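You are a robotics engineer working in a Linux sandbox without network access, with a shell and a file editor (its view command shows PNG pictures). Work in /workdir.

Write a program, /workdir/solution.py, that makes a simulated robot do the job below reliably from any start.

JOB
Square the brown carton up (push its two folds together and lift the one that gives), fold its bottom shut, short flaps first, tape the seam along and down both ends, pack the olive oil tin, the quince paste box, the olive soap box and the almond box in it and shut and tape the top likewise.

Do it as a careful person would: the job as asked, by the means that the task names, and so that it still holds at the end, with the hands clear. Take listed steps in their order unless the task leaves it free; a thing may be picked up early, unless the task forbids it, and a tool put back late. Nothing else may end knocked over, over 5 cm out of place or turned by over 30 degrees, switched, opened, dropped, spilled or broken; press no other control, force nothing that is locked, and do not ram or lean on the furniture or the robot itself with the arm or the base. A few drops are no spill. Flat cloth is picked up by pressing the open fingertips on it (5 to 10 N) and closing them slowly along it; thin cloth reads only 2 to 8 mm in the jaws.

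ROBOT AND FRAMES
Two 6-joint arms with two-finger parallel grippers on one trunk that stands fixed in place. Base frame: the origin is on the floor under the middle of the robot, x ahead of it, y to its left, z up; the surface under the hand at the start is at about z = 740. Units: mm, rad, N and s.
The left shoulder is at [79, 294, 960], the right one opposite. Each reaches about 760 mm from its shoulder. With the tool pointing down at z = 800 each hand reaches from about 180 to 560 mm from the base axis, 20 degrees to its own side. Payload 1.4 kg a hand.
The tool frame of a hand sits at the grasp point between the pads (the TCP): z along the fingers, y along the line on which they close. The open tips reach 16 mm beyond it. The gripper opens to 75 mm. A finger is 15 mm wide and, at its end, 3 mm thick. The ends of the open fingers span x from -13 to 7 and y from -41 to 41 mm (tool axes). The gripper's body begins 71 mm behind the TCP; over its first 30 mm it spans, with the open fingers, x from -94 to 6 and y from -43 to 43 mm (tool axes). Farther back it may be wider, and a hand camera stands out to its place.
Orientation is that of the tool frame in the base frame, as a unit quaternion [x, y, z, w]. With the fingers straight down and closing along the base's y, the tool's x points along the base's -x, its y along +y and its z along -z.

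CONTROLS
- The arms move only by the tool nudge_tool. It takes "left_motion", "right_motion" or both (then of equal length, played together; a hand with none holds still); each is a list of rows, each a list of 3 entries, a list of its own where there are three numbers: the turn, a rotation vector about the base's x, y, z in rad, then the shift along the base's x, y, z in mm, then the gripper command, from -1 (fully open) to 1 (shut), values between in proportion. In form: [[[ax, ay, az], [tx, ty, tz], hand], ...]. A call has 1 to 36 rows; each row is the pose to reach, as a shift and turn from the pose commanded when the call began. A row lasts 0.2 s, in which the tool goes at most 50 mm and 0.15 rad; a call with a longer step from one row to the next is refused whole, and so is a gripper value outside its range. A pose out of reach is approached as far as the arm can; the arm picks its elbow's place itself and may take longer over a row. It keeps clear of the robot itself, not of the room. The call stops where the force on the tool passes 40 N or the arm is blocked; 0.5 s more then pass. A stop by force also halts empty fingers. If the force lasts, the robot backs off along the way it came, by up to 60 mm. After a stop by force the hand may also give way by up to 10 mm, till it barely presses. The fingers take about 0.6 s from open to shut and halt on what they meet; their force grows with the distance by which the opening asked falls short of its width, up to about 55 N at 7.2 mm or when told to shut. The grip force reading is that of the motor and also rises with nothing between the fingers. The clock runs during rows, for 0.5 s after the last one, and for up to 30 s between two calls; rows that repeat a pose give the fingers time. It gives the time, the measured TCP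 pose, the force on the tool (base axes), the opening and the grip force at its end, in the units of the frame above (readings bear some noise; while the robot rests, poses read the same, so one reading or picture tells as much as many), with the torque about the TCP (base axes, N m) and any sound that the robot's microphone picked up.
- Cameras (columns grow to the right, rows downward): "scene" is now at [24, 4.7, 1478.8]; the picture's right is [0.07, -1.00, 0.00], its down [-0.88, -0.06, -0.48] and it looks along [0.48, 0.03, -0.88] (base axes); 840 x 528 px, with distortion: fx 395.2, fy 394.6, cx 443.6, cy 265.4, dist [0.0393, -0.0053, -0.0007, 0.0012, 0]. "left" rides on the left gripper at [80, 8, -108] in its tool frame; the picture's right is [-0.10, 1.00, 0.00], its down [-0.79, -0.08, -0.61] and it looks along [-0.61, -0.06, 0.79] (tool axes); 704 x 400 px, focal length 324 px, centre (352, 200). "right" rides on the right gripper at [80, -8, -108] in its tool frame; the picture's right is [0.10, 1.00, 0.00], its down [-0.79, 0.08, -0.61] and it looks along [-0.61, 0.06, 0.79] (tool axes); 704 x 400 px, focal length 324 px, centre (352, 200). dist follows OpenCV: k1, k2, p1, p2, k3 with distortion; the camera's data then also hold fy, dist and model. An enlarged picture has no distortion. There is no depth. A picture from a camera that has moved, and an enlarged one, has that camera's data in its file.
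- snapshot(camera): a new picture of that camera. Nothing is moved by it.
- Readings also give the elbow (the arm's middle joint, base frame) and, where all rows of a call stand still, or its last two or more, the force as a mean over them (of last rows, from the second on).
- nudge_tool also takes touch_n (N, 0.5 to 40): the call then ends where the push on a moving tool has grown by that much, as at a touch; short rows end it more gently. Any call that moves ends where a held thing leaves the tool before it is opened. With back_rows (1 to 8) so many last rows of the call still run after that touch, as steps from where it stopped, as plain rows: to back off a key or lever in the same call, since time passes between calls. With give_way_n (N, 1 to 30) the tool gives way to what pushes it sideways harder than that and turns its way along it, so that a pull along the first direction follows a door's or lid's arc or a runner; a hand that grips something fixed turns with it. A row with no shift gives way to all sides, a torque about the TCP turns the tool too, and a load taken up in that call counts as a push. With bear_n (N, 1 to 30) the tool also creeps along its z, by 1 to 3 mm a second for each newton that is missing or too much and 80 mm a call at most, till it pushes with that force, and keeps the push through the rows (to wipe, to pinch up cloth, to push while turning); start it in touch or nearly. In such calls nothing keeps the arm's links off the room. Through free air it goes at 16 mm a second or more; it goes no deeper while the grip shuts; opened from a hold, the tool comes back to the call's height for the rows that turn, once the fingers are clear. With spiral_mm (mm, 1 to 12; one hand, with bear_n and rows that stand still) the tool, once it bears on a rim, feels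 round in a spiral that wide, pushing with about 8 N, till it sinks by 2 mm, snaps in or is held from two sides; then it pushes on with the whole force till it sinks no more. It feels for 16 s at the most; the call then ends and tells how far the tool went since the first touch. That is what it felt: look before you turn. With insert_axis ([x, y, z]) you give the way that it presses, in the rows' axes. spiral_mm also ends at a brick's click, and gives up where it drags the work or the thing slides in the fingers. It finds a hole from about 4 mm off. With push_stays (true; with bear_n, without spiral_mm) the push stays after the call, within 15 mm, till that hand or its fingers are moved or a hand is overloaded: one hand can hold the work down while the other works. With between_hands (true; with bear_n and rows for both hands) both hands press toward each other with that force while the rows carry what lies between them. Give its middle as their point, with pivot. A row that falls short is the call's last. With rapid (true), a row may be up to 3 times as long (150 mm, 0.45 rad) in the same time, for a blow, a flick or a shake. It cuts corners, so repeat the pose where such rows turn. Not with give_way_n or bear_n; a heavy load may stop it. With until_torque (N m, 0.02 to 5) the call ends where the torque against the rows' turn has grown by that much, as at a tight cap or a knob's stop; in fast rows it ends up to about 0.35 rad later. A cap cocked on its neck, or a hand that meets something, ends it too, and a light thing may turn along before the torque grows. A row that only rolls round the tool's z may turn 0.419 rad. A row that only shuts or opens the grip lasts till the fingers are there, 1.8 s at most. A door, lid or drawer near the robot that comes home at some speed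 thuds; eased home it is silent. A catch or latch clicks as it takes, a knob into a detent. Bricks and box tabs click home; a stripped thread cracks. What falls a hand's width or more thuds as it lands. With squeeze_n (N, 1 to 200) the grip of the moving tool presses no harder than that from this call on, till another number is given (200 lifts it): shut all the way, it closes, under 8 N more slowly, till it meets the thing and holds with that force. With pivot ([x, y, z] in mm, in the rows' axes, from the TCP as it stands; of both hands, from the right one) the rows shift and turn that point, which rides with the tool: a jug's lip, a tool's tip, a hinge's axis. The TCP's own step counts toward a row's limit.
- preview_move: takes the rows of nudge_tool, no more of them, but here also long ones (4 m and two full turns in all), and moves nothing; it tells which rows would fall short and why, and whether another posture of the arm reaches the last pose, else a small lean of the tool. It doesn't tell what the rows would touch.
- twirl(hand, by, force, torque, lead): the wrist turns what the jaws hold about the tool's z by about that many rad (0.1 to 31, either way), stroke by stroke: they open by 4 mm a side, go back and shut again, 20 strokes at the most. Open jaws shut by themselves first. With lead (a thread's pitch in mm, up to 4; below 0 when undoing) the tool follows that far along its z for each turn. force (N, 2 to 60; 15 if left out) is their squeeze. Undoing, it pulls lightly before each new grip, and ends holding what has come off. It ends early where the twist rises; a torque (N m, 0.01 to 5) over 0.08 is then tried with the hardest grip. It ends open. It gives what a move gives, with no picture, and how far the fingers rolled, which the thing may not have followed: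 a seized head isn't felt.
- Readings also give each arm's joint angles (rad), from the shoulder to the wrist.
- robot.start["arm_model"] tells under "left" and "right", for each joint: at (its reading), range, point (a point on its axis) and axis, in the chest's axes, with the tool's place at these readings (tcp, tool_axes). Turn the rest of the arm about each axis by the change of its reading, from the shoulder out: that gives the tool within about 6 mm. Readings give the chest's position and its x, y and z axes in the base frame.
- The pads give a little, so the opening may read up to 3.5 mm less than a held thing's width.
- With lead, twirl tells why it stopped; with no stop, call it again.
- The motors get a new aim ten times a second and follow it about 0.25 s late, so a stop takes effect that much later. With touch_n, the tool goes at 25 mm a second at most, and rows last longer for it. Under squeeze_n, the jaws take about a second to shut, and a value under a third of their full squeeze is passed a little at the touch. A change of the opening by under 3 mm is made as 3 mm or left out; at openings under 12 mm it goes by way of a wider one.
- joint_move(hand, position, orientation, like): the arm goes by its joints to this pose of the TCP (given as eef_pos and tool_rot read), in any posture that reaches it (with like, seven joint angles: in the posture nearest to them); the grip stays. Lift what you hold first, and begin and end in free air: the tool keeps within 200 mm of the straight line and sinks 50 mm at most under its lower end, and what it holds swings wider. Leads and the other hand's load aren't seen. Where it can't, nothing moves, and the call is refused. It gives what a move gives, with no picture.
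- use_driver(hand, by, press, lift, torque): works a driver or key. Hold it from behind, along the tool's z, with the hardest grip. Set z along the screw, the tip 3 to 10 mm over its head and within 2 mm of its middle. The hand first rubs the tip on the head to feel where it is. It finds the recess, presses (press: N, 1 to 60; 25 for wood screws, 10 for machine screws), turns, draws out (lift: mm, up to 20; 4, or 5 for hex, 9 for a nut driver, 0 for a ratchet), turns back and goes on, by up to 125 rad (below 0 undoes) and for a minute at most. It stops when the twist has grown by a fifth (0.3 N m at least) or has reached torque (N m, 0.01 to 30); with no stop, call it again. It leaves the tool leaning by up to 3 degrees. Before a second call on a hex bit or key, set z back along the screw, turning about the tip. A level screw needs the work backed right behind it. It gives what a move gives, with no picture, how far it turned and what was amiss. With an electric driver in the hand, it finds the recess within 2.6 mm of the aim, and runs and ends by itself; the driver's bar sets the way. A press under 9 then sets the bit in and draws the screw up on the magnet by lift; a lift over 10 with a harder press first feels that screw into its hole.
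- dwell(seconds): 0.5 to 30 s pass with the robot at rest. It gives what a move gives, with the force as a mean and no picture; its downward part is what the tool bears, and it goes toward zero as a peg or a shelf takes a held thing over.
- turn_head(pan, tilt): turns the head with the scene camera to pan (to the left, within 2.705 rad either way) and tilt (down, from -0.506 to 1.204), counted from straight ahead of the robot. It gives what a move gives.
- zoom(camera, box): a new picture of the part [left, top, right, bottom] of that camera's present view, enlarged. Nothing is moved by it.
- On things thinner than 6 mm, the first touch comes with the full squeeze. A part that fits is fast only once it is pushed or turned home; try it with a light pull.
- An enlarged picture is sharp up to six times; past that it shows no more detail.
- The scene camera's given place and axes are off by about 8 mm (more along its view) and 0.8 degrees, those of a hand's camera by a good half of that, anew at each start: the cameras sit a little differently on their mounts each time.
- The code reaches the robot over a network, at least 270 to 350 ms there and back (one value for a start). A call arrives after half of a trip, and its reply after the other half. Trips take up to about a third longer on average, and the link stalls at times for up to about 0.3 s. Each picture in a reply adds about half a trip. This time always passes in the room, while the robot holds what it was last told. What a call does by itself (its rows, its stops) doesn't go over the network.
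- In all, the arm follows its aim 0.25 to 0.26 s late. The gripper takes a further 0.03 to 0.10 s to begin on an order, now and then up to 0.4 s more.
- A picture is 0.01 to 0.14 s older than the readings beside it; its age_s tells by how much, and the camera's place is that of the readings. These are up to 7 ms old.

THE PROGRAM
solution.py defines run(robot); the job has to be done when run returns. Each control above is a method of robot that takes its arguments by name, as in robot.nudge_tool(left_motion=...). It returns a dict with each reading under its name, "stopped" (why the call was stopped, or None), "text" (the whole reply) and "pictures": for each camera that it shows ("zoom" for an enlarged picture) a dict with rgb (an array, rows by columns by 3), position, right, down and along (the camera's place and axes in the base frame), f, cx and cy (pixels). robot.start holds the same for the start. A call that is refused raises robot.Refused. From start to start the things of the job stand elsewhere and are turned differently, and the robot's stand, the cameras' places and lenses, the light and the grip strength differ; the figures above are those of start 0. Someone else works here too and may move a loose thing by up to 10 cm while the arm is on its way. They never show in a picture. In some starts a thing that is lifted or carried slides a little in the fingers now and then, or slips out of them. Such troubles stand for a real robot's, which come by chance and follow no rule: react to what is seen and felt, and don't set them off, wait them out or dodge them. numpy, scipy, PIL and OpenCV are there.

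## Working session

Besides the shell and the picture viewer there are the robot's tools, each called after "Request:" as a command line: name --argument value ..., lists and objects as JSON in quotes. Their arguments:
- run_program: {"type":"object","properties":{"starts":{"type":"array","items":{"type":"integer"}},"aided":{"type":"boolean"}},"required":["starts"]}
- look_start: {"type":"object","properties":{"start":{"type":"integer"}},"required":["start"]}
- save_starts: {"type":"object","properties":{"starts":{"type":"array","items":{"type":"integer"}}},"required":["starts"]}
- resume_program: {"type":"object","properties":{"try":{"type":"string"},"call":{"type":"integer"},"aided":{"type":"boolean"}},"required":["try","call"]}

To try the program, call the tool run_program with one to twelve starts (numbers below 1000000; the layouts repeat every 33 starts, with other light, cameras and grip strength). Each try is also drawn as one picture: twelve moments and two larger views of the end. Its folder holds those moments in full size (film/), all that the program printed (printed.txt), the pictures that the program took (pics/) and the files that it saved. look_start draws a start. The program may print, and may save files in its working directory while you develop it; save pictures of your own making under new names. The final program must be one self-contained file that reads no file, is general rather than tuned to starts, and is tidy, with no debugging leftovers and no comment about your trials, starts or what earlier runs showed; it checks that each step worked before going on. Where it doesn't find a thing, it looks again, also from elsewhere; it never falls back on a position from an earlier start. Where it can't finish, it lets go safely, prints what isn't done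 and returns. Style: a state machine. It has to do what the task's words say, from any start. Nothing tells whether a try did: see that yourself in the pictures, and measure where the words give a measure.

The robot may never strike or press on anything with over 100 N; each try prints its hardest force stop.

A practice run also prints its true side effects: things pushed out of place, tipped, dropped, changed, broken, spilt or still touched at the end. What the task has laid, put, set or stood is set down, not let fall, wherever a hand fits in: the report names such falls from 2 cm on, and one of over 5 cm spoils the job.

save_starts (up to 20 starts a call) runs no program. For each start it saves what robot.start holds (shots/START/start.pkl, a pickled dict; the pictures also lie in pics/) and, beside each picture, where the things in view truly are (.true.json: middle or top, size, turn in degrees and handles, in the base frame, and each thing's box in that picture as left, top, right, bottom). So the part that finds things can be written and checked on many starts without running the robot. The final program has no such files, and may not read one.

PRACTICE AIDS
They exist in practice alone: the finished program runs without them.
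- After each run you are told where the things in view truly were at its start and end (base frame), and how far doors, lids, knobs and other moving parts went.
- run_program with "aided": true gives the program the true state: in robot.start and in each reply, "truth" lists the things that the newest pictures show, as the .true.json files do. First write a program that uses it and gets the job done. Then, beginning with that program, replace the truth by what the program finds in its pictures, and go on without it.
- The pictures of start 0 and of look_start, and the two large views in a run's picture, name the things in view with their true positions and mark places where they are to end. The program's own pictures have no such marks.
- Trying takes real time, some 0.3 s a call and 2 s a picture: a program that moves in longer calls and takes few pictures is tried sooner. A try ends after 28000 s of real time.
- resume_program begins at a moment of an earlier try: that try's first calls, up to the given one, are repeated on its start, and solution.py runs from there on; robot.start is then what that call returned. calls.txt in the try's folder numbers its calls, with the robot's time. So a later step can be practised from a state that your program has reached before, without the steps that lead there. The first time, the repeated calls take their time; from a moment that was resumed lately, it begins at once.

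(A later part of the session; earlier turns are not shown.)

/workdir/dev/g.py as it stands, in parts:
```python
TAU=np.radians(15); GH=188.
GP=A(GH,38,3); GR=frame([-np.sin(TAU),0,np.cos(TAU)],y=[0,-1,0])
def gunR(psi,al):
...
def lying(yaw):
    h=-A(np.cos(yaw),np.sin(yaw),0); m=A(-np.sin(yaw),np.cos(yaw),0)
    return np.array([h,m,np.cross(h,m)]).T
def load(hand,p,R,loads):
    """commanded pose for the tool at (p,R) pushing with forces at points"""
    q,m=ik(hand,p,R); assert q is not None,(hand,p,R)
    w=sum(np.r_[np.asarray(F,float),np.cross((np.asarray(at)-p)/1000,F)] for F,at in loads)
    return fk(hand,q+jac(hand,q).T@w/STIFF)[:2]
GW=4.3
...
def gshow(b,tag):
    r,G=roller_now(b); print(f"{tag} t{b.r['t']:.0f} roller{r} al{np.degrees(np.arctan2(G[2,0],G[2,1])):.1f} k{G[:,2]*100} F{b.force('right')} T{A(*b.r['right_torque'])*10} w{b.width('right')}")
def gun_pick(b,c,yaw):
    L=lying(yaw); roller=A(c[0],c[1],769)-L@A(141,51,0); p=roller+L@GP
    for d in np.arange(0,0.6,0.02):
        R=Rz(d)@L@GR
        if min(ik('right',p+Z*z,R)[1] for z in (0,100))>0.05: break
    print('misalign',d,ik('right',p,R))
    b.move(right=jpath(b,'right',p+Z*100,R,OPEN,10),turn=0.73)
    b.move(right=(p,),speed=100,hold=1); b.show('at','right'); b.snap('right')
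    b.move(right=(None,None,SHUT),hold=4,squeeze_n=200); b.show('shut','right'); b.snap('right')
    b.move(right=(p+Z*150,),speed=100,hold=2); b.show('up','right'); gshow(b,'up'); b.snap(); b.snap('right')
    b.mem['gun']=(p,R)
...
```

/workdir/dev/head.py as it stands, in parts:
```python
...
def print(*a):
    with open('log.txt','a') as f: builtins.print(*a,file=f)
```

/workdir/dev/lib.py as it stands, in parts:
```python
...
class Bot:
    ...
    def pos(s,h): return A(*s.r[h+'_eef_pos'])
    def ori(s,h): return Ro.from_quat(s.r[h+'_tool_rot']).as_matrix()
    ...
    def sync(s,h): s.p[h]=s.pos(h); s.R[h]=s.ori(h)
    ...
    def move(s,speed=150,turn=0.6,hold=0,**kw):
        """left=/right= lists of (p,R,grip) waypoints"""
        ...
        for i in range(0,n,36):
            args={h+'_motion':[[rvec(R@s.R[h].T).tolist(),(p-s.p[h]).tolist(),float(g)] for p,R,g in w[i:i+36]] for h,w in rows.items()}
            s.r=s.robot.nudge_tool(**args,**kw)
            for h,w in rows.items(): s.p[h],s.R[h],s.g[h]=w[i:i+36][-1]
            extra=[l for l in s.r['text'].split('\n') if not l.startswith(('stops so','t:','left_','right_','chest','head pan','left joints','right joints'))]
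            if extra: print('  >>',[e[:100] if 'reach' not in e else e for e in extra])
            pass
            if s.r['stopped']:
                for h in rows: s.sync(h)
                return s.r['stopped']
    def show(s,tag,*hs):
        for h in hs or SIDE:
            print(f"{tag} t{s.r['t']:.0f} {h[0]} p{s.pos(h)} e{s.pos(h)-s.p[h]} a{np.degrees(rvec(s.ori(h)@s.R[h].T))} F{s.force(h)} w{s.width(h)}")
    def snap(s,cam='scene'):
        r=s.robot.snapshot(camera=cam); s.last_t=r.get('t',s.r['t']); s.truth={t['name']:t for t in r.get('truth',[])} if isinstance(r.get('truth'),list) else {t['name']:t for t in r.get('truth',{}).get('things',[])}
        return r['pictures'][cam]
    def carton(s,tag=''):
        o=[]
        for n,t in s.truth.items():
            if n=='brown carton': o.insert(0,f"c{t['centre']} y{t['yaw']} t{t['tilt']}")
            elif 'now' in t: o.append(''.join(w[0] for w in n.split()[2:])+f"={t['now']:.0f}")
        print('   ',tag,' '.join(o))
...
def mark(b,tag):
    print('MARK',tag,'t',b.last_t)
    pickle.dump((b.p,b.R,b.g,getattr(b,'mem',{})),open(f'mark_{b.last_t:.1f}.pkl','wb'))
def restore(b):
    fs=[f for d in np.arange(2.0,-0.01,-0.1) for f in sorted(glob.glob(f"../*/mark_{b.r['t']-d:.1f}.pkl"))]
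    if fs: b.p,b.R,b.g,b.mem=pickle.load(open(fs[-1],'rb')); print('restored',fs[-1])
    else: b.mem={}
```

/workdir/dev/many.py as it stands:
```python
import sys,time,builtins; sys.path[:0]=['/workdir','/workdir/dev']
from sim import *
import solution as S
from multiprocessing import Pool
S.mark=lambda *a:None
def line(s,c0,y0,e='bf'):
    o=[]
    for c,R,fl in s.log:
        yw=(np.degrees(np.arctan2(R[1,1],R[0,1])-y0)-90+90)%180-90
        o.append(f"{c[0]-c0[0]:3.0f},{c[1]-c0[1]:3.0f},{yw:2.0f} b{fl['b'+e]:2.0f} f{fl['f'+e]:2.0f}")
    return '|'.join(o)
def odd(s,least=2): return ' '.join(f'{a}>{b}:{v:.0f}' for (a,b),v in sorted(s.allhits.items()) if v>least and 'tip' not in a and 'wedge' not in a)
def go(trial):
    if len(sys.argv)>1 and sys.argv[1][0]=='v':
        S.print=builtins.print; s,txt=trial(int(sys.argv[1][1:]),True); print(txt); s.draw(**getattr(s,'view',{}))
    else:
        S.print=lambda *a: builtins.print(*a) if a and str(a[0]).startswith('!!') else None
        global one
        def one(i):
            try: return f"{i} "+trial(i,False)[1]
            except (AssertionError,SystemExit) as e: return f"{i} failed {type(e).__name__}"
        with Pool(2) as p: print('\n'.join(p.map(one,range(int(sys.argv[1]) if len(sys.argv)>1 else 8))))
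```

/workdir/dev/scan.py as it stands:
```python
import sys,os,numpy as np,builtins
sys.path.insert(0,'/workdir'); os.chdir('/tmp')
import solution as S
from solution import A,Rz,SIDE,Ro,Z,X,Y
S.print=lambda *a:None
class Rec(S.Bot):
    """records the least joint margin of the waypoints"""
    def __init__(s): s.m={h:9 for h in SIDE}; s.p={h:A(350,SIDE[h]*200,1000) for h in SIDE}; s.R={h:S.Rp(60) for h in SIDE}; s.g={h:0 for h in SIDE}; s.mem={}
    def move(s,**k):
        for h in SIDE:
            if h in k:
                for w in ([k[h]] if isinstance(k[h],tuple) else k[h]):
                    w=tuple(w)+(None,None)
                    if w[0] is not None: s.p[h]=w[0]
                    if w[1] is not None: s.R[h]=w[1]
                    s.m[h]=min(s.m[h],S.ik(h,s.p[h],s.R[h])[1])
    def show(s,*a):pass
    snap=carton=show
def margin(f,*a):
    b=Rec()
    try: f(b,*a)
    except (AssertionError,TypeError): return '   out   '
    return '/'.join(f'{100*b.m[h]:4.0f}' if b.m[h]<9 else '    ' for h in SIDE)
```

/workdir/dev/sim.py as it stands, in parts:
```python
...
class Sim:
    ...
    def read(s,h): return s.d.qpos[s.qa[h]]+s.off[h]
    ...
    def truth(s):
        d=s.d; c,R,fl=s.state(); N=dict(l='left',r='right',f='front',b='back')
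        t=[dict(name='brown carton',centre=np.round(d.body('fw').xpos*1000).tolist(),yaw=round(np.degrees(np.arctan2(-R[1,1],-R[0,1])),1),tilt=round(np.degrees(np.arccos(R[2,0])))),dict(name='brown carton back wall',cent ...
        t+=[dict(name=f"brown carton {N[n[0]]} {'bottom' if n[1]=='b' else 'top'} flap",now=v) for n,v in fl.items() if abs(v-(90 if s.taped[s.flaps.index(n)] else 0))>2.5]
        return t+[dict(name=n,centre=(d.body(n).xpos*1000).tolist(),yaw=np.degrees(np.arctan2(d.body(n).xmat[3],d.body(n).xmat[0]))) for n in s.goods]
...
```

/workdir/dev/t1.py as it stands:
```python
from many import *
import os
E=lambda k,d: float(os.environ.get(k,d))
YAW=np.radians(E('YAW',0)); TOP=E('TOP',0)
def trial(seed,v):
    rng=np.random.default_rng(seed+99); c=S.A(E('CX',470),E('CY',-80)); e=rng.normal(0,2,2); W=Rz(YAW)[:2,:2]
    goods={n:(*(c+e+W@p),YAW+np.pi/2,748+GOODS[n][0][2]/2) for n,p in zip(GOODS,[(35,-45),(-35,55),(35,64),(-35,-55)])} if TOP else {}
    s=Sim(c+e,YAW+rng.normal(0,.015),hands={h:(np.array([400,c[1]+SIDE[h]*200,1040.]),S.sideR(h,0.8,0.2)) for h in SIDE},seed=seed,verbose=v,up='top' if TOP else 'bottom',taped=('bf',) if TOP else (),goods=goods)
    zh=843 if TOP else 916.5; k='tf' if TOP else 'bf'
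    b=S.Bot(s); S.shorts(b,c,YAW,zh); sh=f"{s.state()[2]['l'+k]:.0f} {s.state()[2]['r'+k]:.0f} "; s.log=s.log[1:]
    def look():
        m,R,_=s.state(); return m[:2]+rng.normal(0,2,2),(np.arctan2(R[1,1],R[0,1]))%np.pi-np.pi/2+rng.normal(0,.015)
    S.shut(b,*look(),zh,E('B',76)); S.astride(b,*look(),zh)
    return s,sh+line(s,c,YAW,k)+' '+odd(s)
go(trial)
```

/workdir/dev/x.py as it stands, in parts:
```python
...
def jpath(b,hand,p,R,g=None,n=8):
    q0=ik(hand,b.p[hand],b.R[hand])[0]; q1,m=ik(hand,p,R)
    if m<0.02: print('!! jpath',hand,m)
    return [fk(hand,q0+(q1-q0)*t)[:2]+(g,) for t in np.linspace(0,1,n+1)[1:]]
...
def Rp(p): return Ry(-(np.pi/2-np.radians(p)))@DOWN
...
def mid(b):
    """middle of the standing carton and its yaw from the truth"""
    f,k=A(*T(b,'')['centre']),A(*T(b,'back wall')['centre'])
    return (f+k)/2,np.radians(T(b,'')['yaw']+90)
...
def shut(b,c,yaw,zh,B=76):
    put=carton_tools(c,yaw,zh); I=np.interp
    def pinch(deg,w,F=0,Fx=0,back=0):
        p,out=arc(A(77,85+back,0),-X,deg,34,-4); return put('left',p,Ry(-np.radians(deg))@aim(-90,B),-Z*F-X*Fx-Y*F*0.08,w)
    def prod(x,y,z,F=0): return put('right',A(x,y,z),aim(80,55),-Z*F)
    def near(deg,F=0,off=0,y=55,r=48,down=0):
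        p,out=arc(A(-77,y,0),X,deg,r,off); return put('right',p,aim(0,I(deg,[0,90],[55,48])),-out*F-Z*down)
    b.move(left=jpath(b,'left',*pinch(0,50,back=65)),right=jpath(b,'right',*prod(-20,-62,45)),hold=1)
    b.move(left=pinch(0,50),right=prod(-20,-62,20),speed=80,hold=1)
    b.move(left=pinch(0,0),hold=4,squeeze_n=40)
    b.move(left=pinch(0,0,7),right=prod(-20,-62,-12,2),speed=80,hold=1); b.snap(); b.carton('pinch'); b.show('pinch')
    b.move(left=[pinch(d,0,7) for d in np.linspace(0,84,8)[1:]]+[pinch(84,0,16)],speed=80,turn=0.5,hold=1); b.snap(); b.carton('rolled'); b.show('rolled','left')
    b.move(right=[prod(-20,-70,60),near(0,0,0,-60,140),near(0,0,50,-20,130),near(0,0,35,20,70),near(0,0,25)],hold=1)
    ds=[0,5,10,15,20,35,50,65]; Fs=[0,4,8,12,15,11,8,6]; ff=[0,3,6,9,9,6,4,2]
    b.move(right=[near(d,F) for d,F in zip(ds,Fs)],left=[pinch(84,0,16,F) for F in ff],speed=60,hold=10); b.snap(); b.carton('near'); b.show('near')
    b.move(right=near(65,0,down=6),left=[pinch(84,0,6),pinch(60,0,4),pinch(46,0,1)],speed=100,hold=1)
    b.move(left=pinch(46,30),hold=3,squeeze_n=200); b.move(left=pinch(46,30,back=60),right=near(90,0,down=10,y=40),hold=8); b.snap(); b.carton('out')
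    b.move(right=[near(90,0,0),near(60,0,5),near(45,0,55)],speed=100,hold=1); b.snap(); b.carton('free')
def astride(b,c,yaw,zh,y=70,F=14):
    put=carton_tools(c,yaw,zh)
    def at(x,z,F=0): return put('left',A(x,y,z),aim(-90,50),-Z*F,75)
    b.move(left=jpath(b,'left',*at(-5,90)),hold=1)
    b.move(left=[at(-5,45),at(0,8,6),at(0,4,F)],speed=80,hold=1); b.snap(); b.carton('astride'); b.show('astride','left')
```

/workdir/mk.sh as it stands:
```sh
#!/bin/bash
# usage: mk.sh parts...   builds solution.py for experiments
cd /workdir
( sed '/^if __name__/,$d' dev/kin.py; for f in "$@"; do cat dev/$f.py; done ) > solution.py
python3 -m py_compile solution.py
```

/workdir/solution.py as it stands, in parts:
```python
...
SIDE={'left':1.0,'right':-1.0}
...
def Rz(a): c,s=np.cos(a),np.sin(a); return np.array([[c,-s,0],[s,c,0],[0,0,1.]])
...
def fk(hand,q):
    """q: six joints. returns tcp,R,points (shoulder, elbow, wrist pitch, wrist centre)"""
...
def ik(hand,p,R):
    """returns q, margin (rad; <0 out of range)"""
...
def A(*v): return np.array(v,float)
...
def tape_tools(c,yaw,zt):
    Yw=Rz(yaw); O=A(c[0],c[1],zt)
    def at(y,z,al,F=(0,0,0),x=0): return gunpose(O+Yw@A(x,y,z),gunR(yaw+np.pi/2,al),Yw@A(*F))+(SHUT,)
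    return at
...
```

```bash
cd /workdir; python3 - <<'P'
s=open('dev/lib.py').read()
s=s[:s.index('def restore(b):')]+'''def restore(b,run):
    fs=sorted(glob.glob(f'/workdir/runs/{run}_*/mark_*.pkl'),key=lambda f:abs(float(f.split('_')[-1][:-4])-b.r['t']))
    b.p,b.R,b.g,b.mem=pickle.load(open(fs[0],'rb')); print('restored',fs[0][14:],b.r['t'])
'''
open('dev/lib.py','w').write(s)
s=open('dev/x.py').read()
s=s.replace("+[pinch(84,0,16)],speed=80,turn=0.5","+[pinch(84,0,8)],speed=80,turn=0.5").replace("left=[pinch(84,0,16,F) for F in ff]","left=[pinch(84,0,8,F) for F in ff]").replace("ff=[0,3,6,9,9,6,4,2]","ff=[0,3,7,10,10,7,5,3]")
open('dev/x.py','w').write(s)
P
cat > dev/e2.py <<'P'
def run(robot):
    b=Bot(robot); restore(b,'053'); b.snap(); c,yaw=mid(b)
    shut(b,c,yaw,916.5); c,yaw=mid(b); mark(b,'shut')
    astride(b,c,yaw,916.5); mark(b,'astride')
P
./mk.sh head lib x g e2; YAW=8 python3 dev/t1.py 8 | uniq; TOP=1 YAW=8 python3 dev/t1.py 6 | uniq
```

```text
0 94 92   3,  1, 1 b-0 f 0| 15, -5,-8 b-0 f 0| 12, -3,-6 b-0 f 0| 38,-14, 7 b-0 f36| 41,-15, 5 b-0 f13| 55, -5,-2 b-0 f13|-23,-16,-34 b-1 f90 
1 86 88  -1,  1, 0 b-0 f 0|  2,  3, 1 b 2 f-0|  2,  3, 0 b81 f-0| -4, -3,-4 b82 f64|  1, -4,-2 b46 f90|  8,  1,-4 b46 f48|  8,  1,-5 b84 f90 
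2 94 91  -2,  3, 0 b-0 f 0|  1,  6, 1 b 1 f-0|  1,  6, 0 b81 f 0| -4,  1,-3 b82 f69|  5,  2, 1 b46 f90| 14,  7,-1 b46 f48| 14,  7,-1 b89 f90 
3 90 91   4,  2, 0 b-0 f 0| -2,  4, 1 b-0 f 0| -1,  5, 1 b80 f-0|  3,  3, 1 b81 f61|  7,  3, 1 b45 f90| 18,  9, 0 b45 f48| 18,  9, 0 b89 f89 
4 94 91   2,  3, 1 b-0 f 0|  1,  6,-0 b-1 f 0|  3,  6,-0 b81 f-0|  5,  5, 1 b81 f60| 28, 13, 2 b46 f51| 41, 16, 2 b46 f29| 41, 16, 1 b90 f88 r.rail>fbf:3
5 93 90   1,  1,-1 b-0 f 0| -2, -5,-0 b-2 f-0|-16, -0, 1 b73 f 0|-15, -8,-1 b79 f78| -1,  0, 0 b44 f90| 10,  5,-1 b44 f48| 10,  5,-1 b90 f89 r.heel1>bbf:2
6 90 88   1, -1, 1 b-0 f 0| -5, -0, 1 b-0 f 0| -5, -1, 0 b80 f-0| -3, -2,-0 b80 f62|  2, -2, 2 b45 f90| 15,  5,-0 b45 f48| 15,  5,-0 b90 f89 
7 92 90   2,  0,-0 b-0 f 0|  6,  2,-0 b-0 f 0|-14,  3,-0 b72 f 0|-12, -4,-2 b79 f75|  1,  2, 0 b43 f90| 12,  6,-2 b43 f48| 13,  6,-2 b83 f88 r.heel1>bbf:4 r.rail>fbf:8
0 83 79   1, -1, 0 b 0 f-0|  5,  0, 3 b 0 f-0|  5,  1, 3 b-0 f80|  7, -1, 3 b59 f80|  8, -2, 3 b90 f45|  8, -2, 3 b48 f45|  8, -2, 3 b90 f90 
1 83 79  -2,  1, 1 b 0 f-0| -1,  1, 1 b-0 f 2| -1,  0, 1 b-0 f81|  1, -2, 0 b62 f82|  1, -2, 0 b90 f46|  1, -2, 0 b48 f46|  1, -2,-0 b90 f83 
2 83 79  -1, -4, 1 b 0 f-0|  3, -3, 1 b 0 f 1|  3, -3, 1 b-0 f81|  5, -5, 2 b63 f82| 24,  3, 3 b73 f46| 34,  6, 1 b36 f45| 34,  6, 1 b90 f88 
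3 83 79   2,  4, 1 b 0 f-0|  0,  4, 2 b-0 f 0| -0,  4, 2 b-0 f80|  4,  2, 3 b62 f81| 15,  7, 3 b87 f45| 22, 10, 1 b44 f45| 22,  8, 1 b86 f86 
4 83 79   2, -2, 1 b 0 f-0|  4, -0,-0 b 0 f-1|  4, -0,-0 b 0 f81|  9, -2, 2 b59 f81| 10, -1, 1 b90 f46| 10, -1, 1 b48 f45| 10, -1, 1 b86 f90 r.rail>btf:7
5 83 79   1,  1,-1 b 0 f-0|  2,  1,-0 b-0 f-0|  2,  1,-0 b-0 f81|  7, -0, 1 b56 f81|  8, -0, 1 b88 f46|  8, -0, 1 b45 f45|  8, -0, 1 b88 f87 
```

Request:
resume_program --try "053_start24" --call 51 --aided true

```text
start 24: the program ran to its end; ended at 173 s after 20 calls; force stops 0; side effects: produce carton back bottom is still touched; produce carton front bottom is still touched; picture: runs/058_start24/film.png
truly, at the start (base frame, mm): brown carton middle [476.0, -173.0, 742.0], turned -91.0 degrees; olive oil tin middle [433.0, 90.0, 759.0], turned -55.0 degrees; brown carton inside top [431.0, -172.0, 818.0], turned -91.0 degrees; quince paste box middle [453.0, 250.0, 756.0], turned -12.0 degrees; olive soap box middle [578.0, 66.0, 755.0], turned 79.0 degrees; almond box middle [581.0, 227.0, 759.0], turned -165.0 degrees; brown carton left bottom flap middle [391.0, -136.0, 748.0], turned to 0.0 degrees (shut 90.0, open 0.0); brown carton front bottom flap middle [387.0, -171.0, 742.0], turned to 0.0 degrees (shut 90.0, open 0.0); brown carton left wall middle [476.0, -137.0, 748.0], turned to 2.0 degrees (shut 90.0, open 0.0); brown carton back bottom flap middle [385.0, -321.0, 751.0], turned to 0.0 degrees (shut 90.0, open 0.0); brown carton back wall middle [474.0, -322.0, 751.0], turned to 178.0 degrees (shut 90.0, open 0.0); brown carton left top flap middle [561.0, -138.0, 748.0], turned to 0.0 degrees (shut 90.0, open 0.0);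 brown carton front top flap middle [565.0, -174.0, 742.0], turned to 0.0 degrees (shut 90.0, open 0.0); brown carton back top flap middle [563.0, -323.0, 751.0], turned to 0.0 degrees (shut 90.0, open 0.0); green tape gun middle [520.0, -512.0, 769.0], turned 15.0 degrees
truly, at the end (base frame, mm): brown carton middle [408.0, -68.0, 866.0], turned -85.0 degrees; olive oil tin middle [346.0, 324.0, 759.0], turned -56.0 degrees; brown carton inside top [484.0, -60.0, 911.0], turned -85.0 degrees; quince paste box middle [453.0, 250.0, 756.0], turned -12.0 degrees; olive soap box middle [601.0, 222.0, 755.0], turned 41.0 degrees; almond box middle [595.0, 291.0, 759.0], turned -165.0 degrees; brown carton left bottom flap middle [476.0, 10.0, 910.0], turned to 94.6 degrees (shut 90.0, open 0.0); brown carton left wall middle [474.0, 48.0, 866.0], turned to 87.4 degrees (shut 90.0, open 0.0); brown carton front bottom flap middle [446.0, -64.0, 920.0], turned to 86.0 degrees (shut 90.0, open 0.0); brown carton back bottom flap middle [523.0, -63.0, 917.0], turned to 90.4 degrees (shut 90.0, open 0.0); brown carton back wall middle [561.0, -60.0, 866.0], turned to 92.6 degrees (shut 90.0, open 0.0); brown carton left top flap middle [474.0, 48.0, 782.0], turned to 0.0 degrees (shut 90.0, open 0.0); brown carton right bottom flap middle [493.0, -137.0, 911.0], turned to 94.0 degrees (shut 90.0, open 0.0); brown carton front top flap middle [408.0, -68.0, 778.0], turned to 0.5 degrees (shut 90.0, open 0.0); brown carton right wall middle [495.0, -175.0, 866.0], turned to 87.4 degrees (shut 90.0, open 0.0); brown carton right top flap middle [495.0, -175.0, 782.0], turned to 0.1 degrees (shut 90.0, open 0.0)
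truly, parts that move: brown carton left bottom flap turns from 90 (shut) to 0 (open) degrees: 0 at the start, 0 to 95 on the way, 94.6 at the end; brown carton front bottom flap turns from 90 (shut) to 0 (open) degrees: 0 at the start, 0 to 90.4 on the way, 86 at the end; brown carton left wall turns from 90 (shut) to 0 (open) degrees: 2 at the start, 2 to 88.2 on the way, 87.4 at the end; brown carton back bottom flap turns from 90 (shut) to 0 (open) degrees: 0 at the start, -1.3 to 90.4 on the way, 90.4 at the end; brown carton back wall turns from 90 (shut) to 0 (open) degrees: 178 at the start, 91.8 to 178 on the way, 92.6 at the end; brown carton left top flap turns from 90 (shut) to 0 (open) degrees: 0 at the start, 0 to 0 on the way, 0 at the end; brown carton front top flap turns from 90 (shut) to 0 (open) degrees: 0 at the start, -0.8 to 3.6 on the way, 0.5 at the end; brown carton back top flap turns from 90 (shut) to 0 (open) degrees: 0 at the start, 0 to 4.7 on the way, 3.6 at the end
```

```bash
cd /workdir; ./lg; ./cm 6 6 330 50 590 290 1.0
```

```text
/workdir/runs/058_start24
restored 053_start24/mark_127.5.pkl 128.2
    pinch c[398.0, -72.0, 866.0] y-84.0 t90 rbf=102 rw=87 lbf=94 fbf=0 bbf=-1 lw=87 bw=93 rtf=0 ftf=1 btf=0
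pinch t138 l p[538.3  40.4 958.5] e[12.9 -5.1 51.1] a[-4.2 -8.3 -2.8] F[-1.9  0.5  6. ] w2.6
pinch t138 r p[ 468.8 -148.3  922.8] e[ 7.3  4.5 17.6] a[ 1.8 -1.   0.2] F[ 0.  -0.6  2.4] w0.0
    rolled c[406.0, -75.0, 866.0] y-84.0 t90 rbf=101 lbf=94 lw=87 rw=87 bbf=82 fbf=0 bw=93 ltf=0 rtf=0 ftf=-1 btf=5
rolled t143 l p[502.   34.7 927.6] e[21.4 -3.9 81.5] a[ -4.9 -15.2  -0.8] F[-1.7  3.6 10.6] w2.6
    near c[405.0, -76.0, 866.0] y-84.0 t90 lbf=95 fbf=49 lw=87 bbf=83 bw=93 rbf=94 ltf=0 rw=87 ftf=0 rtf=0
near t156 l p[499.5  33.4 927.7] e[31.9  4.  83.7] a[ -5.  -16.3   2.3] F[0.5 3.7 9.8] w2.6
near t156 r p[434.2 -23.9 973.1] e[20.8 10.4 46.4] a[ 4.6 -7.9 -1.8] F[-3.  -2.1  5.9] w0.0
    out c[401.0, -76.0, 866.0] y-84.0 t90 fbf=90 lbf=95 lw=87 bbf=47 rbf=94 bw=93 ftf=4 rw=87 ltf=0 rtf=0
    free c[408.0, -68.0, 866.0] y-84.0 t90 fbf=49 lw=87 lbf=95 bbf=47 ltf=0 bw=93 rbf=94 rw=87 ftf=0 rtf=0
MARK shut t 166.3
    astride c[408.0, -68.0, 866.0] y-85.0 t90 lbf=95 lw=87 fbf=86 bbf=90 bw=93 ltf=0 rbf=94 ftf=0 rw=87 rtf=0
astride t173 l p[473.5  20.7 933.5] e[ 34.1 -32.7  75.2] a[-11.6 -10.8  -2.9] F[ 0.2  0.3 14.7] w74.6
MARK astride t 172.8
```

View /workdir/m.png

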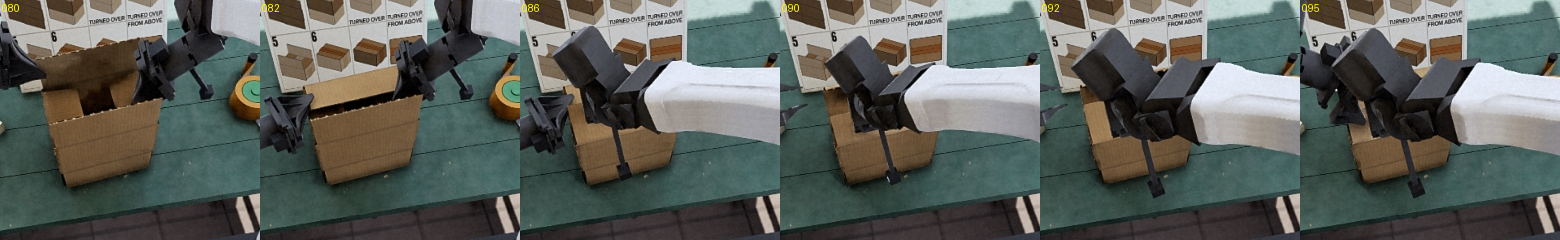

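```bash
cd /workdir; sed -n '/^def run/,$p' runs/030_start24/solution.py; cut -c1-200 runs/030_start24/log.txt | tail -12; cat > /tmp/r.py <<'P'
import sys; sys.path.insert(0,'/workdir/dev')
from scan import *
at=S.tape_tools(A(484.5,-64),np.radians(5),918)
for a in ((-200,40,70),(-150,-55,80),(-126,-55,80,(0,6,0)),(-126,0,70,(0,6,0)),(-100,12,50,(0,4,-8)),(0,12,50,(0,4,-8)),(100,12,50,(0,4,-8)),(126,0,35,(0,-6,0)),(126,-55,30,(0,-6,0)),(126,-55,65,(0,-6,0))):
    try: p,R,_=at(*a); print(a,p,S.ik('right',p,R))
    except AssertionError: print(a,'out')
P
python3 /tmp/r.py; tail -3 runs/058_start24/calls.txt
```

```text
def run(robot):
    b=Bot(robot); restore(b); b.snap()
    t=b.truth['green tape gun']
    gun_pick(b,t['centre'],np.radians(t['yaw']))
    psi=np.pi/2
    b.move(right=jpath(b,'right',*gunpose(A(480,-390,800),gunR(psi,60)),None,12),hold=2); gshow(b,'over'); b.show('over','right'); p=b.snap(); zoomat(robot,'scene',p,[480,-350,850],300)
    b.snap(); print(b.truth.get('green tape gun')); mark(b,'gun')
misalign 0.22 (array([-0.7,  0.9,  1.5,  0.6,  1.3,  2. ]), np.float64(0.06580384765669955))
at t7 r p[ 479.7 -540.   772.9] e[ 1.7 -3.3  6.9] a[-0.9 -0.3  0.2] F[ 0.2 -0.3  1.5] w74.9
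shut t10 r p[ 481.8 -542.4  772.1] e[ 3.8 -5.7  6.1] a[-1.3 -0.8 -0.4] F[ 0.9 -0.9  1.6] w21.8
up t13 r p[ 466.2 -535.4  889. ] e[-11.8   1.3 -27. ] a[ 0.8  4.6 -0.6] F[ 0.7  0.  -5.3] w21.8
up t13 roller[ 650.6 -483.9  878. ] al52.3 k[ -8.    1.5 -99.7] F[ 0.7  0.  -5.3] T[-1.3  1.6 -0.2] w21.8
over t23 roller[ 471.  -385.7  789. ] al61.0 k[99.9  0.4 -4.3] F[ 2.8 -0.3 -3.8] T[2.5 0.2 0.5] w21.8
over t23 r p[ 481.6 -327.8  971.6] e[ -9.3   2.3 -37.7] a[1.7 7.8 0.4] F[ 2.8 -0.3 -3.8] w21.8
{'name': 'green tape gun', 'centre': [479.0, -363.0, 935.0], 'size': [307.0, 125.0, 58.0], 'yaw': -99.0, 'tilt': 86, 'foot_top_z': [768.0, 1102.0], 'handles': [[486.0, -305.0, 1010.0]]}
MARK gun t 23.0
(-200, 40, 70) [ 506.3 -235.6 1188.3] (array([ 0.3, -0.2,  1.8,  0. ,  1.8, -0.3]), np.float64(1.2174252979849889))
(-150, -55, 80) [ 509.6 -217.  1095.8] (array([ 0.3, -0.1,  2.2, -0.3,  1.8, -0.1]), np.float64(0.8884385108949018))
(-126, -55, 80, (0, 6, 0)) [ 503.3 -149.5 1108.9] (array([ 0.4, -0.1,  2.1, -0.4,  1.8,  0. ]), np.float64(0.9160086379534298))
(-126, 0, 70, (0, 6, 0)) [ 498.6 -117.3 1161.6] (array([ 0.5, -0.1,  1.9, -0.2,  1.9, -0.1]), np.float64(1.145943460131329))
(-100, 12, 50, (0, 4, -8)) [ 487.4  -36.5 1089.3] (array([ 0.8,  0.2,  1.8, -0.1,  2.3, -0.3]), np.float64(0.8040010276200538))
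(0, 12, 50, (0, 4, -8)) [ 477.1   67.  1090.9] (array([ 1. ,  0.5,  1.4,  0. ,  2.5, -0.3]), np.float64(0.6481954156059428))
(100, 12, 50, (0, 4, -8)) [ 465.7  169.8 1088.1] (array([ 1.1,  0.9,  0.6,  0.4,  2.6, -0.2]), np.float64(0.37182219859773163))
(126, 0, 35, (0, -6, 0)) out
(126, -55, 30, (0, -6, 0)) out
(126, -55, 65, (0, -6, 0)) [ 477.3   53.8 1064.1] (array([ 1. ,  0.6,  1.2,  0.3,  2.7, -0.2]), np.float64(0.38280025696905495))
69 169.4 s nudge_tool
70 172.8 s nudge_tool
71 173.1 s snapshot
```

```bash
cd /workdir; cat > dev/e2.py <<'P'
def run(robot):
    b=Bot(robot); restore(b,'058'); b.snap(); c,yaw=A(484.5,-64),np.radians(5)
    b.move(right=jpath(b,'right',A(380,-330,1050),Rp(60)))
    gun_pick(b,A(520,-512),np.radians(15))
    at=tape_tools(c,yaw,918)
    b.move(right=(b.p['right']+[-40,0,130],))
    b.move(right=jpath(b,'right',*at(-260,0,80),12)+[at(-160,-55,80)],hold=2); gshow(b,'before'); b.snap(); b.carton(); print(b.truth.get('green tape gun')); b.snap('right'); mark(b,'gun')
P
./mk.sh head lib x g e2
```

```text
(no output)
```

Request:
resume_program --try "058_start24" --call 71 --aided true

```text
start 24: the program ran to its end; ended at 203 s after 14 calls; force stops 0; side effects: produce carton back bottom is still touched; produce carton front bottom is still touched; picture: runs/059_start24/film.png
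truly, at the start (base frame, mm): brown carton middle [476.0, -173.0, 742.0], turned -91.0 degrees; olive oil tin middle [433.0, 90.0, 759.0], turned -55.0 degrees; brown carton inside top [431.0, -172.0, 818.0], turned -91.0 degrees; quince paste box middle [453.0, 250.0, 756.0], turned -12.0 degrees; olive soap box middle [578.0, 66.0, 755.0], turned 79.0 degrees; almond box middle [581.0, 227.0, 759.0], turned -165.0 degrees; brown carton left bottom flap middle [391.0, -136.0, 748.0], turned to 0.0 degrees (shut 90.0, open 0.0); brown carton front bottom flap middle [387.0, -171.0, 742.0], turned to 0.0 degrees (shut 90.0, open 0.0); brown carton left wall middle [476.0, -137.0, 748.0], turned to 2.0 degrees (shut 90.0, open 0.0); brown carton back bottom flap middle [385.0, -321.0, 751.0], turned to 0.0 degrees (shut 90.0, open 0.0); brown carton back wall middle [474.0, -322.0, 751.0], turned to 178.0 degrees (shut 90.0, open 0.0); brown carton left top flap middle [561.0, -138.0, 748.0], turned to 0.0 degrees (shut 90.0, open 0.0); brown carton front top flap middle [565.0, -174.0, 742.0], turned to 0.0 degrees (shut 90.0, open 0.0); brown carton back top flap middle [563.0, -323.0, 751.0], turned to 0.0 degrees (shut 90.0, open 0.0); green tape gun middle [520.0, -512.0, 769.0], turned 15.0 degrees
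truly, at the end (base frame, mm): brown carton middle [408.0, -68.0, 866.0], turned -85.0 degrees; olive oil tin middle [346.0, 324.0, 759.0], turned -56.0 degrees; brown carton inside top [484.0, -60.0, 911.0], turned -85.0 degrees; quince paste box middle [453.0, 250.0, 756.0], turned -12.0 degrees; olive soap box middle [601.0, 222.0, 755.0], turned 41.0 degrees; almond box middle [595.0, 291.0, 759.0], turned -165.0 degrees; brown carton left bottom flap middle [476.0, 10.0, 910.0], turned to 94.4 degrees (shut 90.0, open 0.0); brown carton front bottom flap middle [443.0, -64.0, 931.0], turned to 69.4 degrees (shut 90.0, open 0.0); brown carton left wall middle [474.0, 48.0, 866.0], turned to 87.4 degrees (shut 90.0, open 0.0); brown carton back bottom flap middle [526.0, -63.0, 931.0], turned to 68.2 degrees (shut 90.0, open 0.0); brown carton back wall middle [561.0, -60.0, 866.0], turned to 92.6 degrees (shut 90.0, open 0.0); brown carton right bottom flap middle [493.0, -137.0, 911.0], turned to 94.0 degrees (shut 90.0, open 0.0); brown carton left top flap middle [474.0, 48.0, 782.0], turned to 0.0 degrees (shut 90.0, open 0.0); brown carton front top flap middle [408.0, -68.0, 778.0], turned to 0.5 degrees (shut 90.0, open 0.0); brown carton right wall middle [495.0, -175.0, 866.0], turned to 87.4 degrees (shut 90.0, open 0.0); brown carton right top flap middle [495.0, -175.0, 782.0], turned to 0.1 degrees (shut 90.0, open 0.0)
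truly, parts that move: brown carton left bottom flap turns from 90 (shut) to 0 (open) degrees: 0 at the start, 0 to 95 on the way, 94.4 at the end; brown carton front bottom flap turns from 90 (shut) to 0 (open) degrees: 0 at the start, 0 to 90.4 on the way, 69.4 at the end; brown carton left wall turns from 90 (shut) to 0 (open) degrees: 2 at the start, 2 to 88.2 on the way, 87.4 at the end; brown carton back bottom flap turns from 90 (shut) to 0 (open) degrees: 0 at the start, -1.3 to 90.4 on the way, 68.2 at the end; brown carton back wall turns from 90 (shut) to 0 (open) degrees: 178 at the start, 91.8 to 178 on the way, 92.6 at the end; brown carton left top flap turns from 90 (shut) to 0 (open) degrees: 0 at the start, 0 to 0 on the way, 0 at the end; brown carton front top flap turns from 90 (shut) to 0 (open) degrees: 0 at the start, -0.8 to 3.6 on the way, 0.5 at the end; brown carton back top flap turns from 90 (shut) to 0 (open) degrees: 0 at the start, 0 to 4.8 on the way, 1.5 at the end
```

```bash
cd /workdir; ./lg; ./pm 2 2 750; tail -3 runs/059*/calls.txt
```

```text
/workdir/runs/059_start24
restored 058_start24/mark_172.8.pkl 173.1
misalign 0.22 (array([-0.7,  0.9,  1.5,  0.6,  1.3,  2. ]), np.float64(0.06580384765669955))
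at t184 r p[ 484.4 -537.7  779.3] e[ 6.4 -1.  13.3] a[-1.3  0.4  0.1] F[-0.1  0.   0.4] w74.9
shut t187 r p[ 486.1 -540.4  779.2] e[ 8.1 -3.7 13.2] a[-1.9 -0.  -0.3] F[-0.3  0.2  1.4] w21.8
up t190 r p[ 471.7 -533.4  894.2] e[ -6.3   3.3 -21.8] a[ 0.3  5.3 -0.7] F[-0.3  0.2 -5.8] w21.8
up t190 roller[ 656.  -482.   880.5] al59.3 k[ -9.2   0.6 -99.6] F[-0.3  0.2 -5.8] T[-1.2  1.7 -0.3] w21.8
!! reach right -0.07 [ 438.  -536.7 1046. ]
  >> ['right hand out of reach, approached as far as the arm can: row 5 (row 5: joint 4 at its end (1 is at the shoulder); short by 24.0 mm and 0.0 rad)']
!! reach right -0.02 [ 510.6 -227.2 1096.2]
  >> ['heard: thud', 'stopped in row 36 (right hand): the held thing left the tool; the commanded pose is now the measured']
before t202 roller[ 550.8 -298.3  933. ] al79.1 k[98.5 10.3 14.2] F[ 1.5 -0.2 -0.3] T[0.  0.3 0.2] w0.0
     c[408.0, -68.0, 866.0] y-85.0 t90 lbf=94 fbf=69 lw=87 bbf=68 bw=93 rbf=94 ltf=0 ftf=0 rw=87 rtf=0
None
MARK gun t 201.6
83 201.6 s nudge_tool
84 201.9 s snapshot
85 202.3 s snapshot
```

View /workdir/m.png

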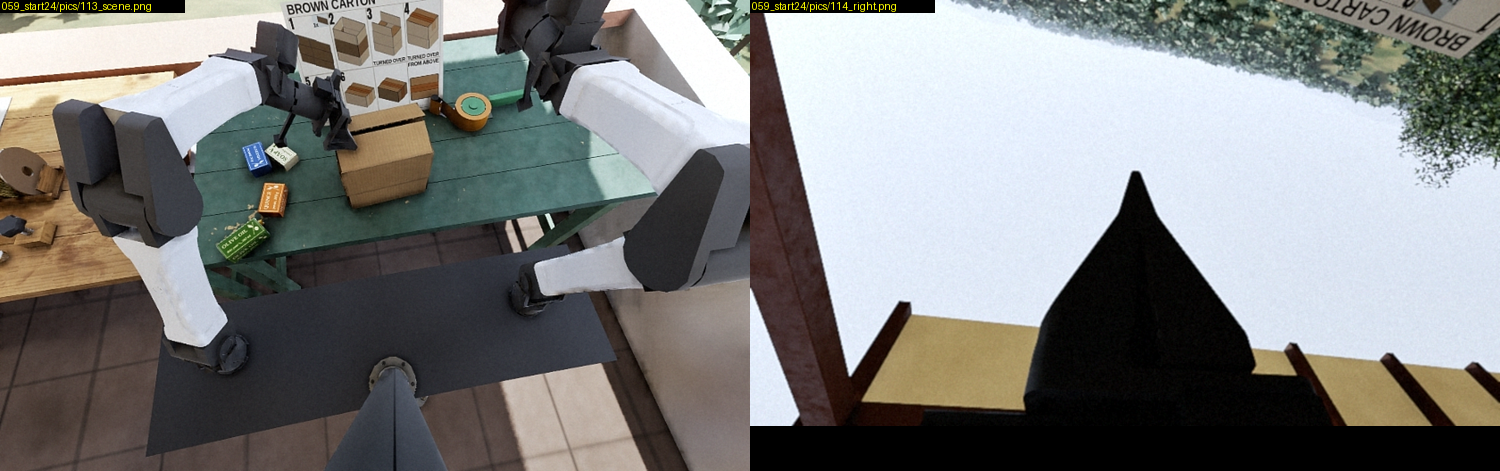

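```bash
cd /workdir; python3 - <<'P'
s=open('dev/lib.py').read()
s=s.replace("                for h in rows: s.sync(h)\n","                for h in SIDE: s.sync(h)\n")
s=s.replace("    def show(s,tag,*hs):",'''    def settle(s,n=2,tol=2.0,**want):
        for _ in range(n):
            e={h:(w[0]-s.pos(h),w[1]@s.ori(h).T) for h,w in want.items()}
            if max(np.linalg.norm(d) for d,_ in e.values())<tol: return
            s.move(**{h:(s.p[h]+d,D@s.R[h]) for h,(d,D) in e.items()},hold=1)
    def show(s,tag,*hs):''')
open('dev/lib.py','w').write(s)
s=open('dev/g.py').read()
s=s.replace("GH=188.","GH=180.").replace("GP=A(GH,38,3)","GP=A(GH,38,6)")
s=s.replace("b.move(right=(p,),speed=100,hold=1); b.show('at','right'); b.snap('right')","b.move(right=(p,),speed=100,hold=1); b.settle(right=(p,R)); print(p); b.show('at','right'); b.snap('right')")
s=s.replace("b.move(right=(p+Z*150,),speed=100,hold=2); b.show('up','right'); gshow(b,'up'); b.snap(); b.snap('right')","b.move(right=load('right',p+Z*100,R,[(Z*GW,roller+Z*100+L@A(130,45,0))]),speed=100,hold=2); b.show('up','right'); gshow(b,'up'); b.snap(); print(b.truth.get('green tape gun')); b.snap('right')")
open('dev/g.py','w').write(s)
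P
cat > dev/e2.py <<'P'
def run(robot):
    b=Bot(robot); restore(b,'058'); b.snap(); c,yaw=A(484.5,-64),np.radians(5)
    b.move(right=jpath(b,'right',A(380,-330,1050),Rp(60)))
    gun_pick(b,A(520,-512),np.radians(15))
    at=tape_tools(c,yaw,918)
    b.move(right=jpath(b,'right',*at(-330,0,70),12),hold=2); gshow(b,'swung'); b.snap(); print(b.truth.get('green tape gun')); b.snap('right')
    b.move(right=at(-165,-55,80),hold=2); gshow(b,'before'); b.snap(); b.carton(); print(b.truth.get('green tape gun')); b.snap('right'); mark(b,'gun')
P
./mk.sh head lib x g e2; python3 - <<'P'
import sys; sys.path.insert(0,'/workdir')
from solution import *
import builtins; print=builtins.print
L=lying(np.radians(15)); roller=A(520,-512,769)-L@A(141,51,0); p=roller+L@GP; R=Rz(.22)@L@GR
q0=ik('right',p+Z*100,R)[0]; q1=ik('right',*tape_tools(A(484.5,-64),np.radians(5),918)(-330,0,70)[:2])[0]
for t in np.linspace(0,1,7):
    p,R,_=fk('right',q0+(q1-q0)*t); G=R@GR.T; print(p,p-G@GP,p+G@(A(107,62,0)-GP))
P
```

```text
[ 485.7 -534.7  863. ] [ 662.8 -484.9  869. ] [ 539.3 -479.6  869. ]
[ 509.  -499.5  905.8] [ 642.  -373.   919.2] [ 531.6 -425.9  901.9]
[ 522.4 -466.2  946.2] [ 589.7 -295.8  928.7] [ 515.3 -394.1  919.8]
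[ 530.1 -437.6  986.8] [ 538.4 -269.8  911.6] [ 505.2 -386.7  934.5]
[ 534.2 -413.5 1031.6] [ 513.  -292.2  894.7] [ 508.4 -396.6  960.9]
[ 533.4 -391.3 1084.2] [ 520.  -344.4  906.7] [ 521.1 -411.2 1010.7]
[ 523.4 -368.5 1145.4] [ 545.7 -402.   965.8] [ 530.2 -418.7 1087.3]
```

Request:
resume_program --try "058_start24" --call 71 --aided true

```text
start 24: the program ran to its end; ended at 205 s after 18 calls; force stops 0; side effects: produce carton back bottom is still touched; produce carton front bottom is still touched; picture: runs/060_start24/film.png
truly, at the start (base frame, mm): brown carton middle [476.0, -173.0, 742.0], turned -91.0 degrees; olive oil tin middle [433.0, 90.0, 759.0], turned -55.0 degrees; brown carton inside top [431.0, -172.0, 818.0], turned -91.0 degrees; quince paste box middle [453.0, 250.0, 756.0], turned -12.0 degrees; olive soap box middle [578.0, 66.0, 755.0], turned 79.0 degrees; almond box middle [581.0, 227.0, 759.0], turned -165.0 degrees; brown carton left bottom flap middle [391.0, -136.0, 748.0], turned to 0.0 degrees (shut 90.0, open 0.0); brown carton front bottom flap middle [387.0, -171.0, 742.0], turned to 0.0 degrees (shut 90.0, open 0.0); brown carton left wall middle [476.0, -137.0, 748.0], turned to 2.0 degrees (shut 90.0, open 0.0); brown carton back bottom flap middle [385.0, -321.0, 751.0], turned to 0.0 degrees (shut 90.0, open 0.0); brown carton back wall middle [474.0, -322.0, 751.0], turned to 178.0 degrees (shut 90.0, open 0.0); brown carton left top flap middle [561.0, -138.0, 748.0], turned to 0.0 degrees (shut 90.0, open 0.0); brown carton front top flap middle [565.0, -174.0, 742.0], turned to 0.0 degrees (shut 90.0, open 0.0); brown carton back top flap middle [563.0, -323.0, 751.0],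 turned to 0.0 degrees (shut 90.0, open 0.0); green tape gun middle [520.0, -512.0, 769.0], turned 15.0 degrees
truly, at the end (base frame, mm): brown carton middle [408.0, -68.0, 866.0], turned -85.0 degrees; olive oil tin middle [346.0, 324.0, 759.0], turned -56.0 degrees; brown carton inside top [484.0, -60.0, 911.0], turned -85.0 degrees; quince paste box middle [453.0, 250.0, 756.0], turned -12.0 degrees; olive soap box middle [601.0, 222.0, 755.0], turned 41.0 degrees; almond box middle [595.0, 291.0, 759.0], turned -165.0 degrees; brown carton left bottom flap middle [476.0, 10.0, 910.0], turned to 94.4 degrees (shut 90.0, open 0.0); brown carton front bottom flap middle [443.0, -64.0, 931.0], turned to 69.4 degrees (shut 90.0, open 0.0); brown carton left wall middle [474.0, 48.0, 866.0], turned to 87.4 degrees (shut 90.0, open 0.0); brown carton back bottom flap middle [526.0, -63.0, 931.0], turned to 68.4 degrees (shut 90.0, open 0.0); brown carton back wall middle [561.0, -60.0, 866.0], turned to 92.6 degrees (shut 90.0, open 0.0); brown carton right bottom flap middle [493.0, -137.0, 911.0], turned to 94.0 degrees (shut 90.0, open 0.0); brown carton left top flap middle [474.0, 48.0, 782.0], turned to 0.0 degrees (shut 90.0, open 0.0); brown carton front top flap middle [408.0, -68.0, 778.0], turned to 0.5 degrees (shut 90.0, open 0.0); brown carton right wall middle [495.0, -175.0, 866.0], turned to 87.4 degrees (shut 90.0, open 0.0); leaflet middle [803.0, -86.0, 873.0], turned -89.0 degrees
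truly, parts that move: brown carton left bottom flap turns from 90 (shut) to 0 (open) degrees: 0 at the start, 0 to 94.6 on the way, 94.4 at the end; brown carton front bottom flap turns from 90 (shut) to 0 (open) degrees: 0 at the start, 0 to 86.1 on the way, 69.4 at the end; brown carton left wall turns from 90 (shut) to 0 (open) degrees: 2 at the start, 2 to 87.4 on the way, 87.4 at the end; brown carton back bottom flap turns from 90 (shut) to 0 (open) degrees: 0 at the start, 0 to 90.4 on the way, 68.4 at the end; brown carton back wall turns from 90 (shut) to 0 (open) degrees: 178 at the start, 92.6 to 178 on the way, 92.6 at the end; brown carton left top flap turns from 90 (shut) to 0 (open) degrees: 0 at the start, 0 to 0 on the way, 0 at the end; brown carton front top flap turns from 90 (shut) to 0 (open) degrees: 0 at the start, 0 to 0.5 on the way, 0.5 at the end; brown carton back top flap turns from 90 (shut) to 0 (open) degrees: 0 at the start, 0 to 0 on the way, 0 at the end
```

```bash
cd /workdir; ./lg; ./pm 6 3 520; tail -3 runs/060*/calls.txt
```

```text
/workdir/runs/060_start24
restored 058_start24/mark_172.8.pkl 173.1
misalign 0.22 (array([-0.7,  0.9,  1.5,  0.6,  1.3,  2. ]), np.float64(0.05092119058220401))
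[ 485.7 -534.7  763. ]
at t187 r p[ 485.7 -533.7  761. ] e[6.5 2.1 9.4] a[-0.7  0.6 -0.3] F[0.5 1.2 0.7] w74.9
shut t190 r p[ 485.6 -538.   761.4] e[ 6.4 -2.2  9.8] a[-1.5  0.3 -0.5] F[-0.5  0.6  0.5] w21.8
up t193 r p[ 488.5 -534.3  860.9] e[-12.    2.  -24.8] a[-0.2  6.5 -0.8] F[-1.1  0.7 -5.8] w21.8
up t193 roller[ 666.  -485.5  862.1] al79.9 k[  -2.5   -0.8 -100. ] F[-1.1  0.7 -5.8] T[-2.1  2.1 -0.4] w21.8
{'name': 'green tape gun', 'centre': [528.0, -496.0, 866.0], 'size': [307.0, 125.0, 58.0], 'yaw': 26.0, 'tilt': 2, 'foot_top_z': [832.0, 899.0], 'handles': [[451.0, -553.0, 868.0]]}
  >> ['stopped in row 32 (right hand): the held thing left the tool; the commanded pose is now the measured']
swung t201 roller[ 532.4 -352.8  920.3] al88.8 k[99.9 -5.3 -1. ] F[-0.9  0.3 -1.3] T[ 0.1 -0.1 -0.2] w0.0
None
before t204 roller[ 534.  -222.1  904.3] al80.6 k[98.8  8.6 13.2] F[2.6 0.6 1.6] T[ 0.1  0.2 -0.4] w0.0
     c[408.0, -68.0, 866.0] y-85.0 t90 lbf=94 fbf=69 lw=87 bbf=68 bw=93 rbf=94 ltf=0 ftf=0 rw=87
None
MARK gun t 204.4
87 204.4 s nudge_tool
88 204.7 s snapshot
89 205.1 s snapshot
```

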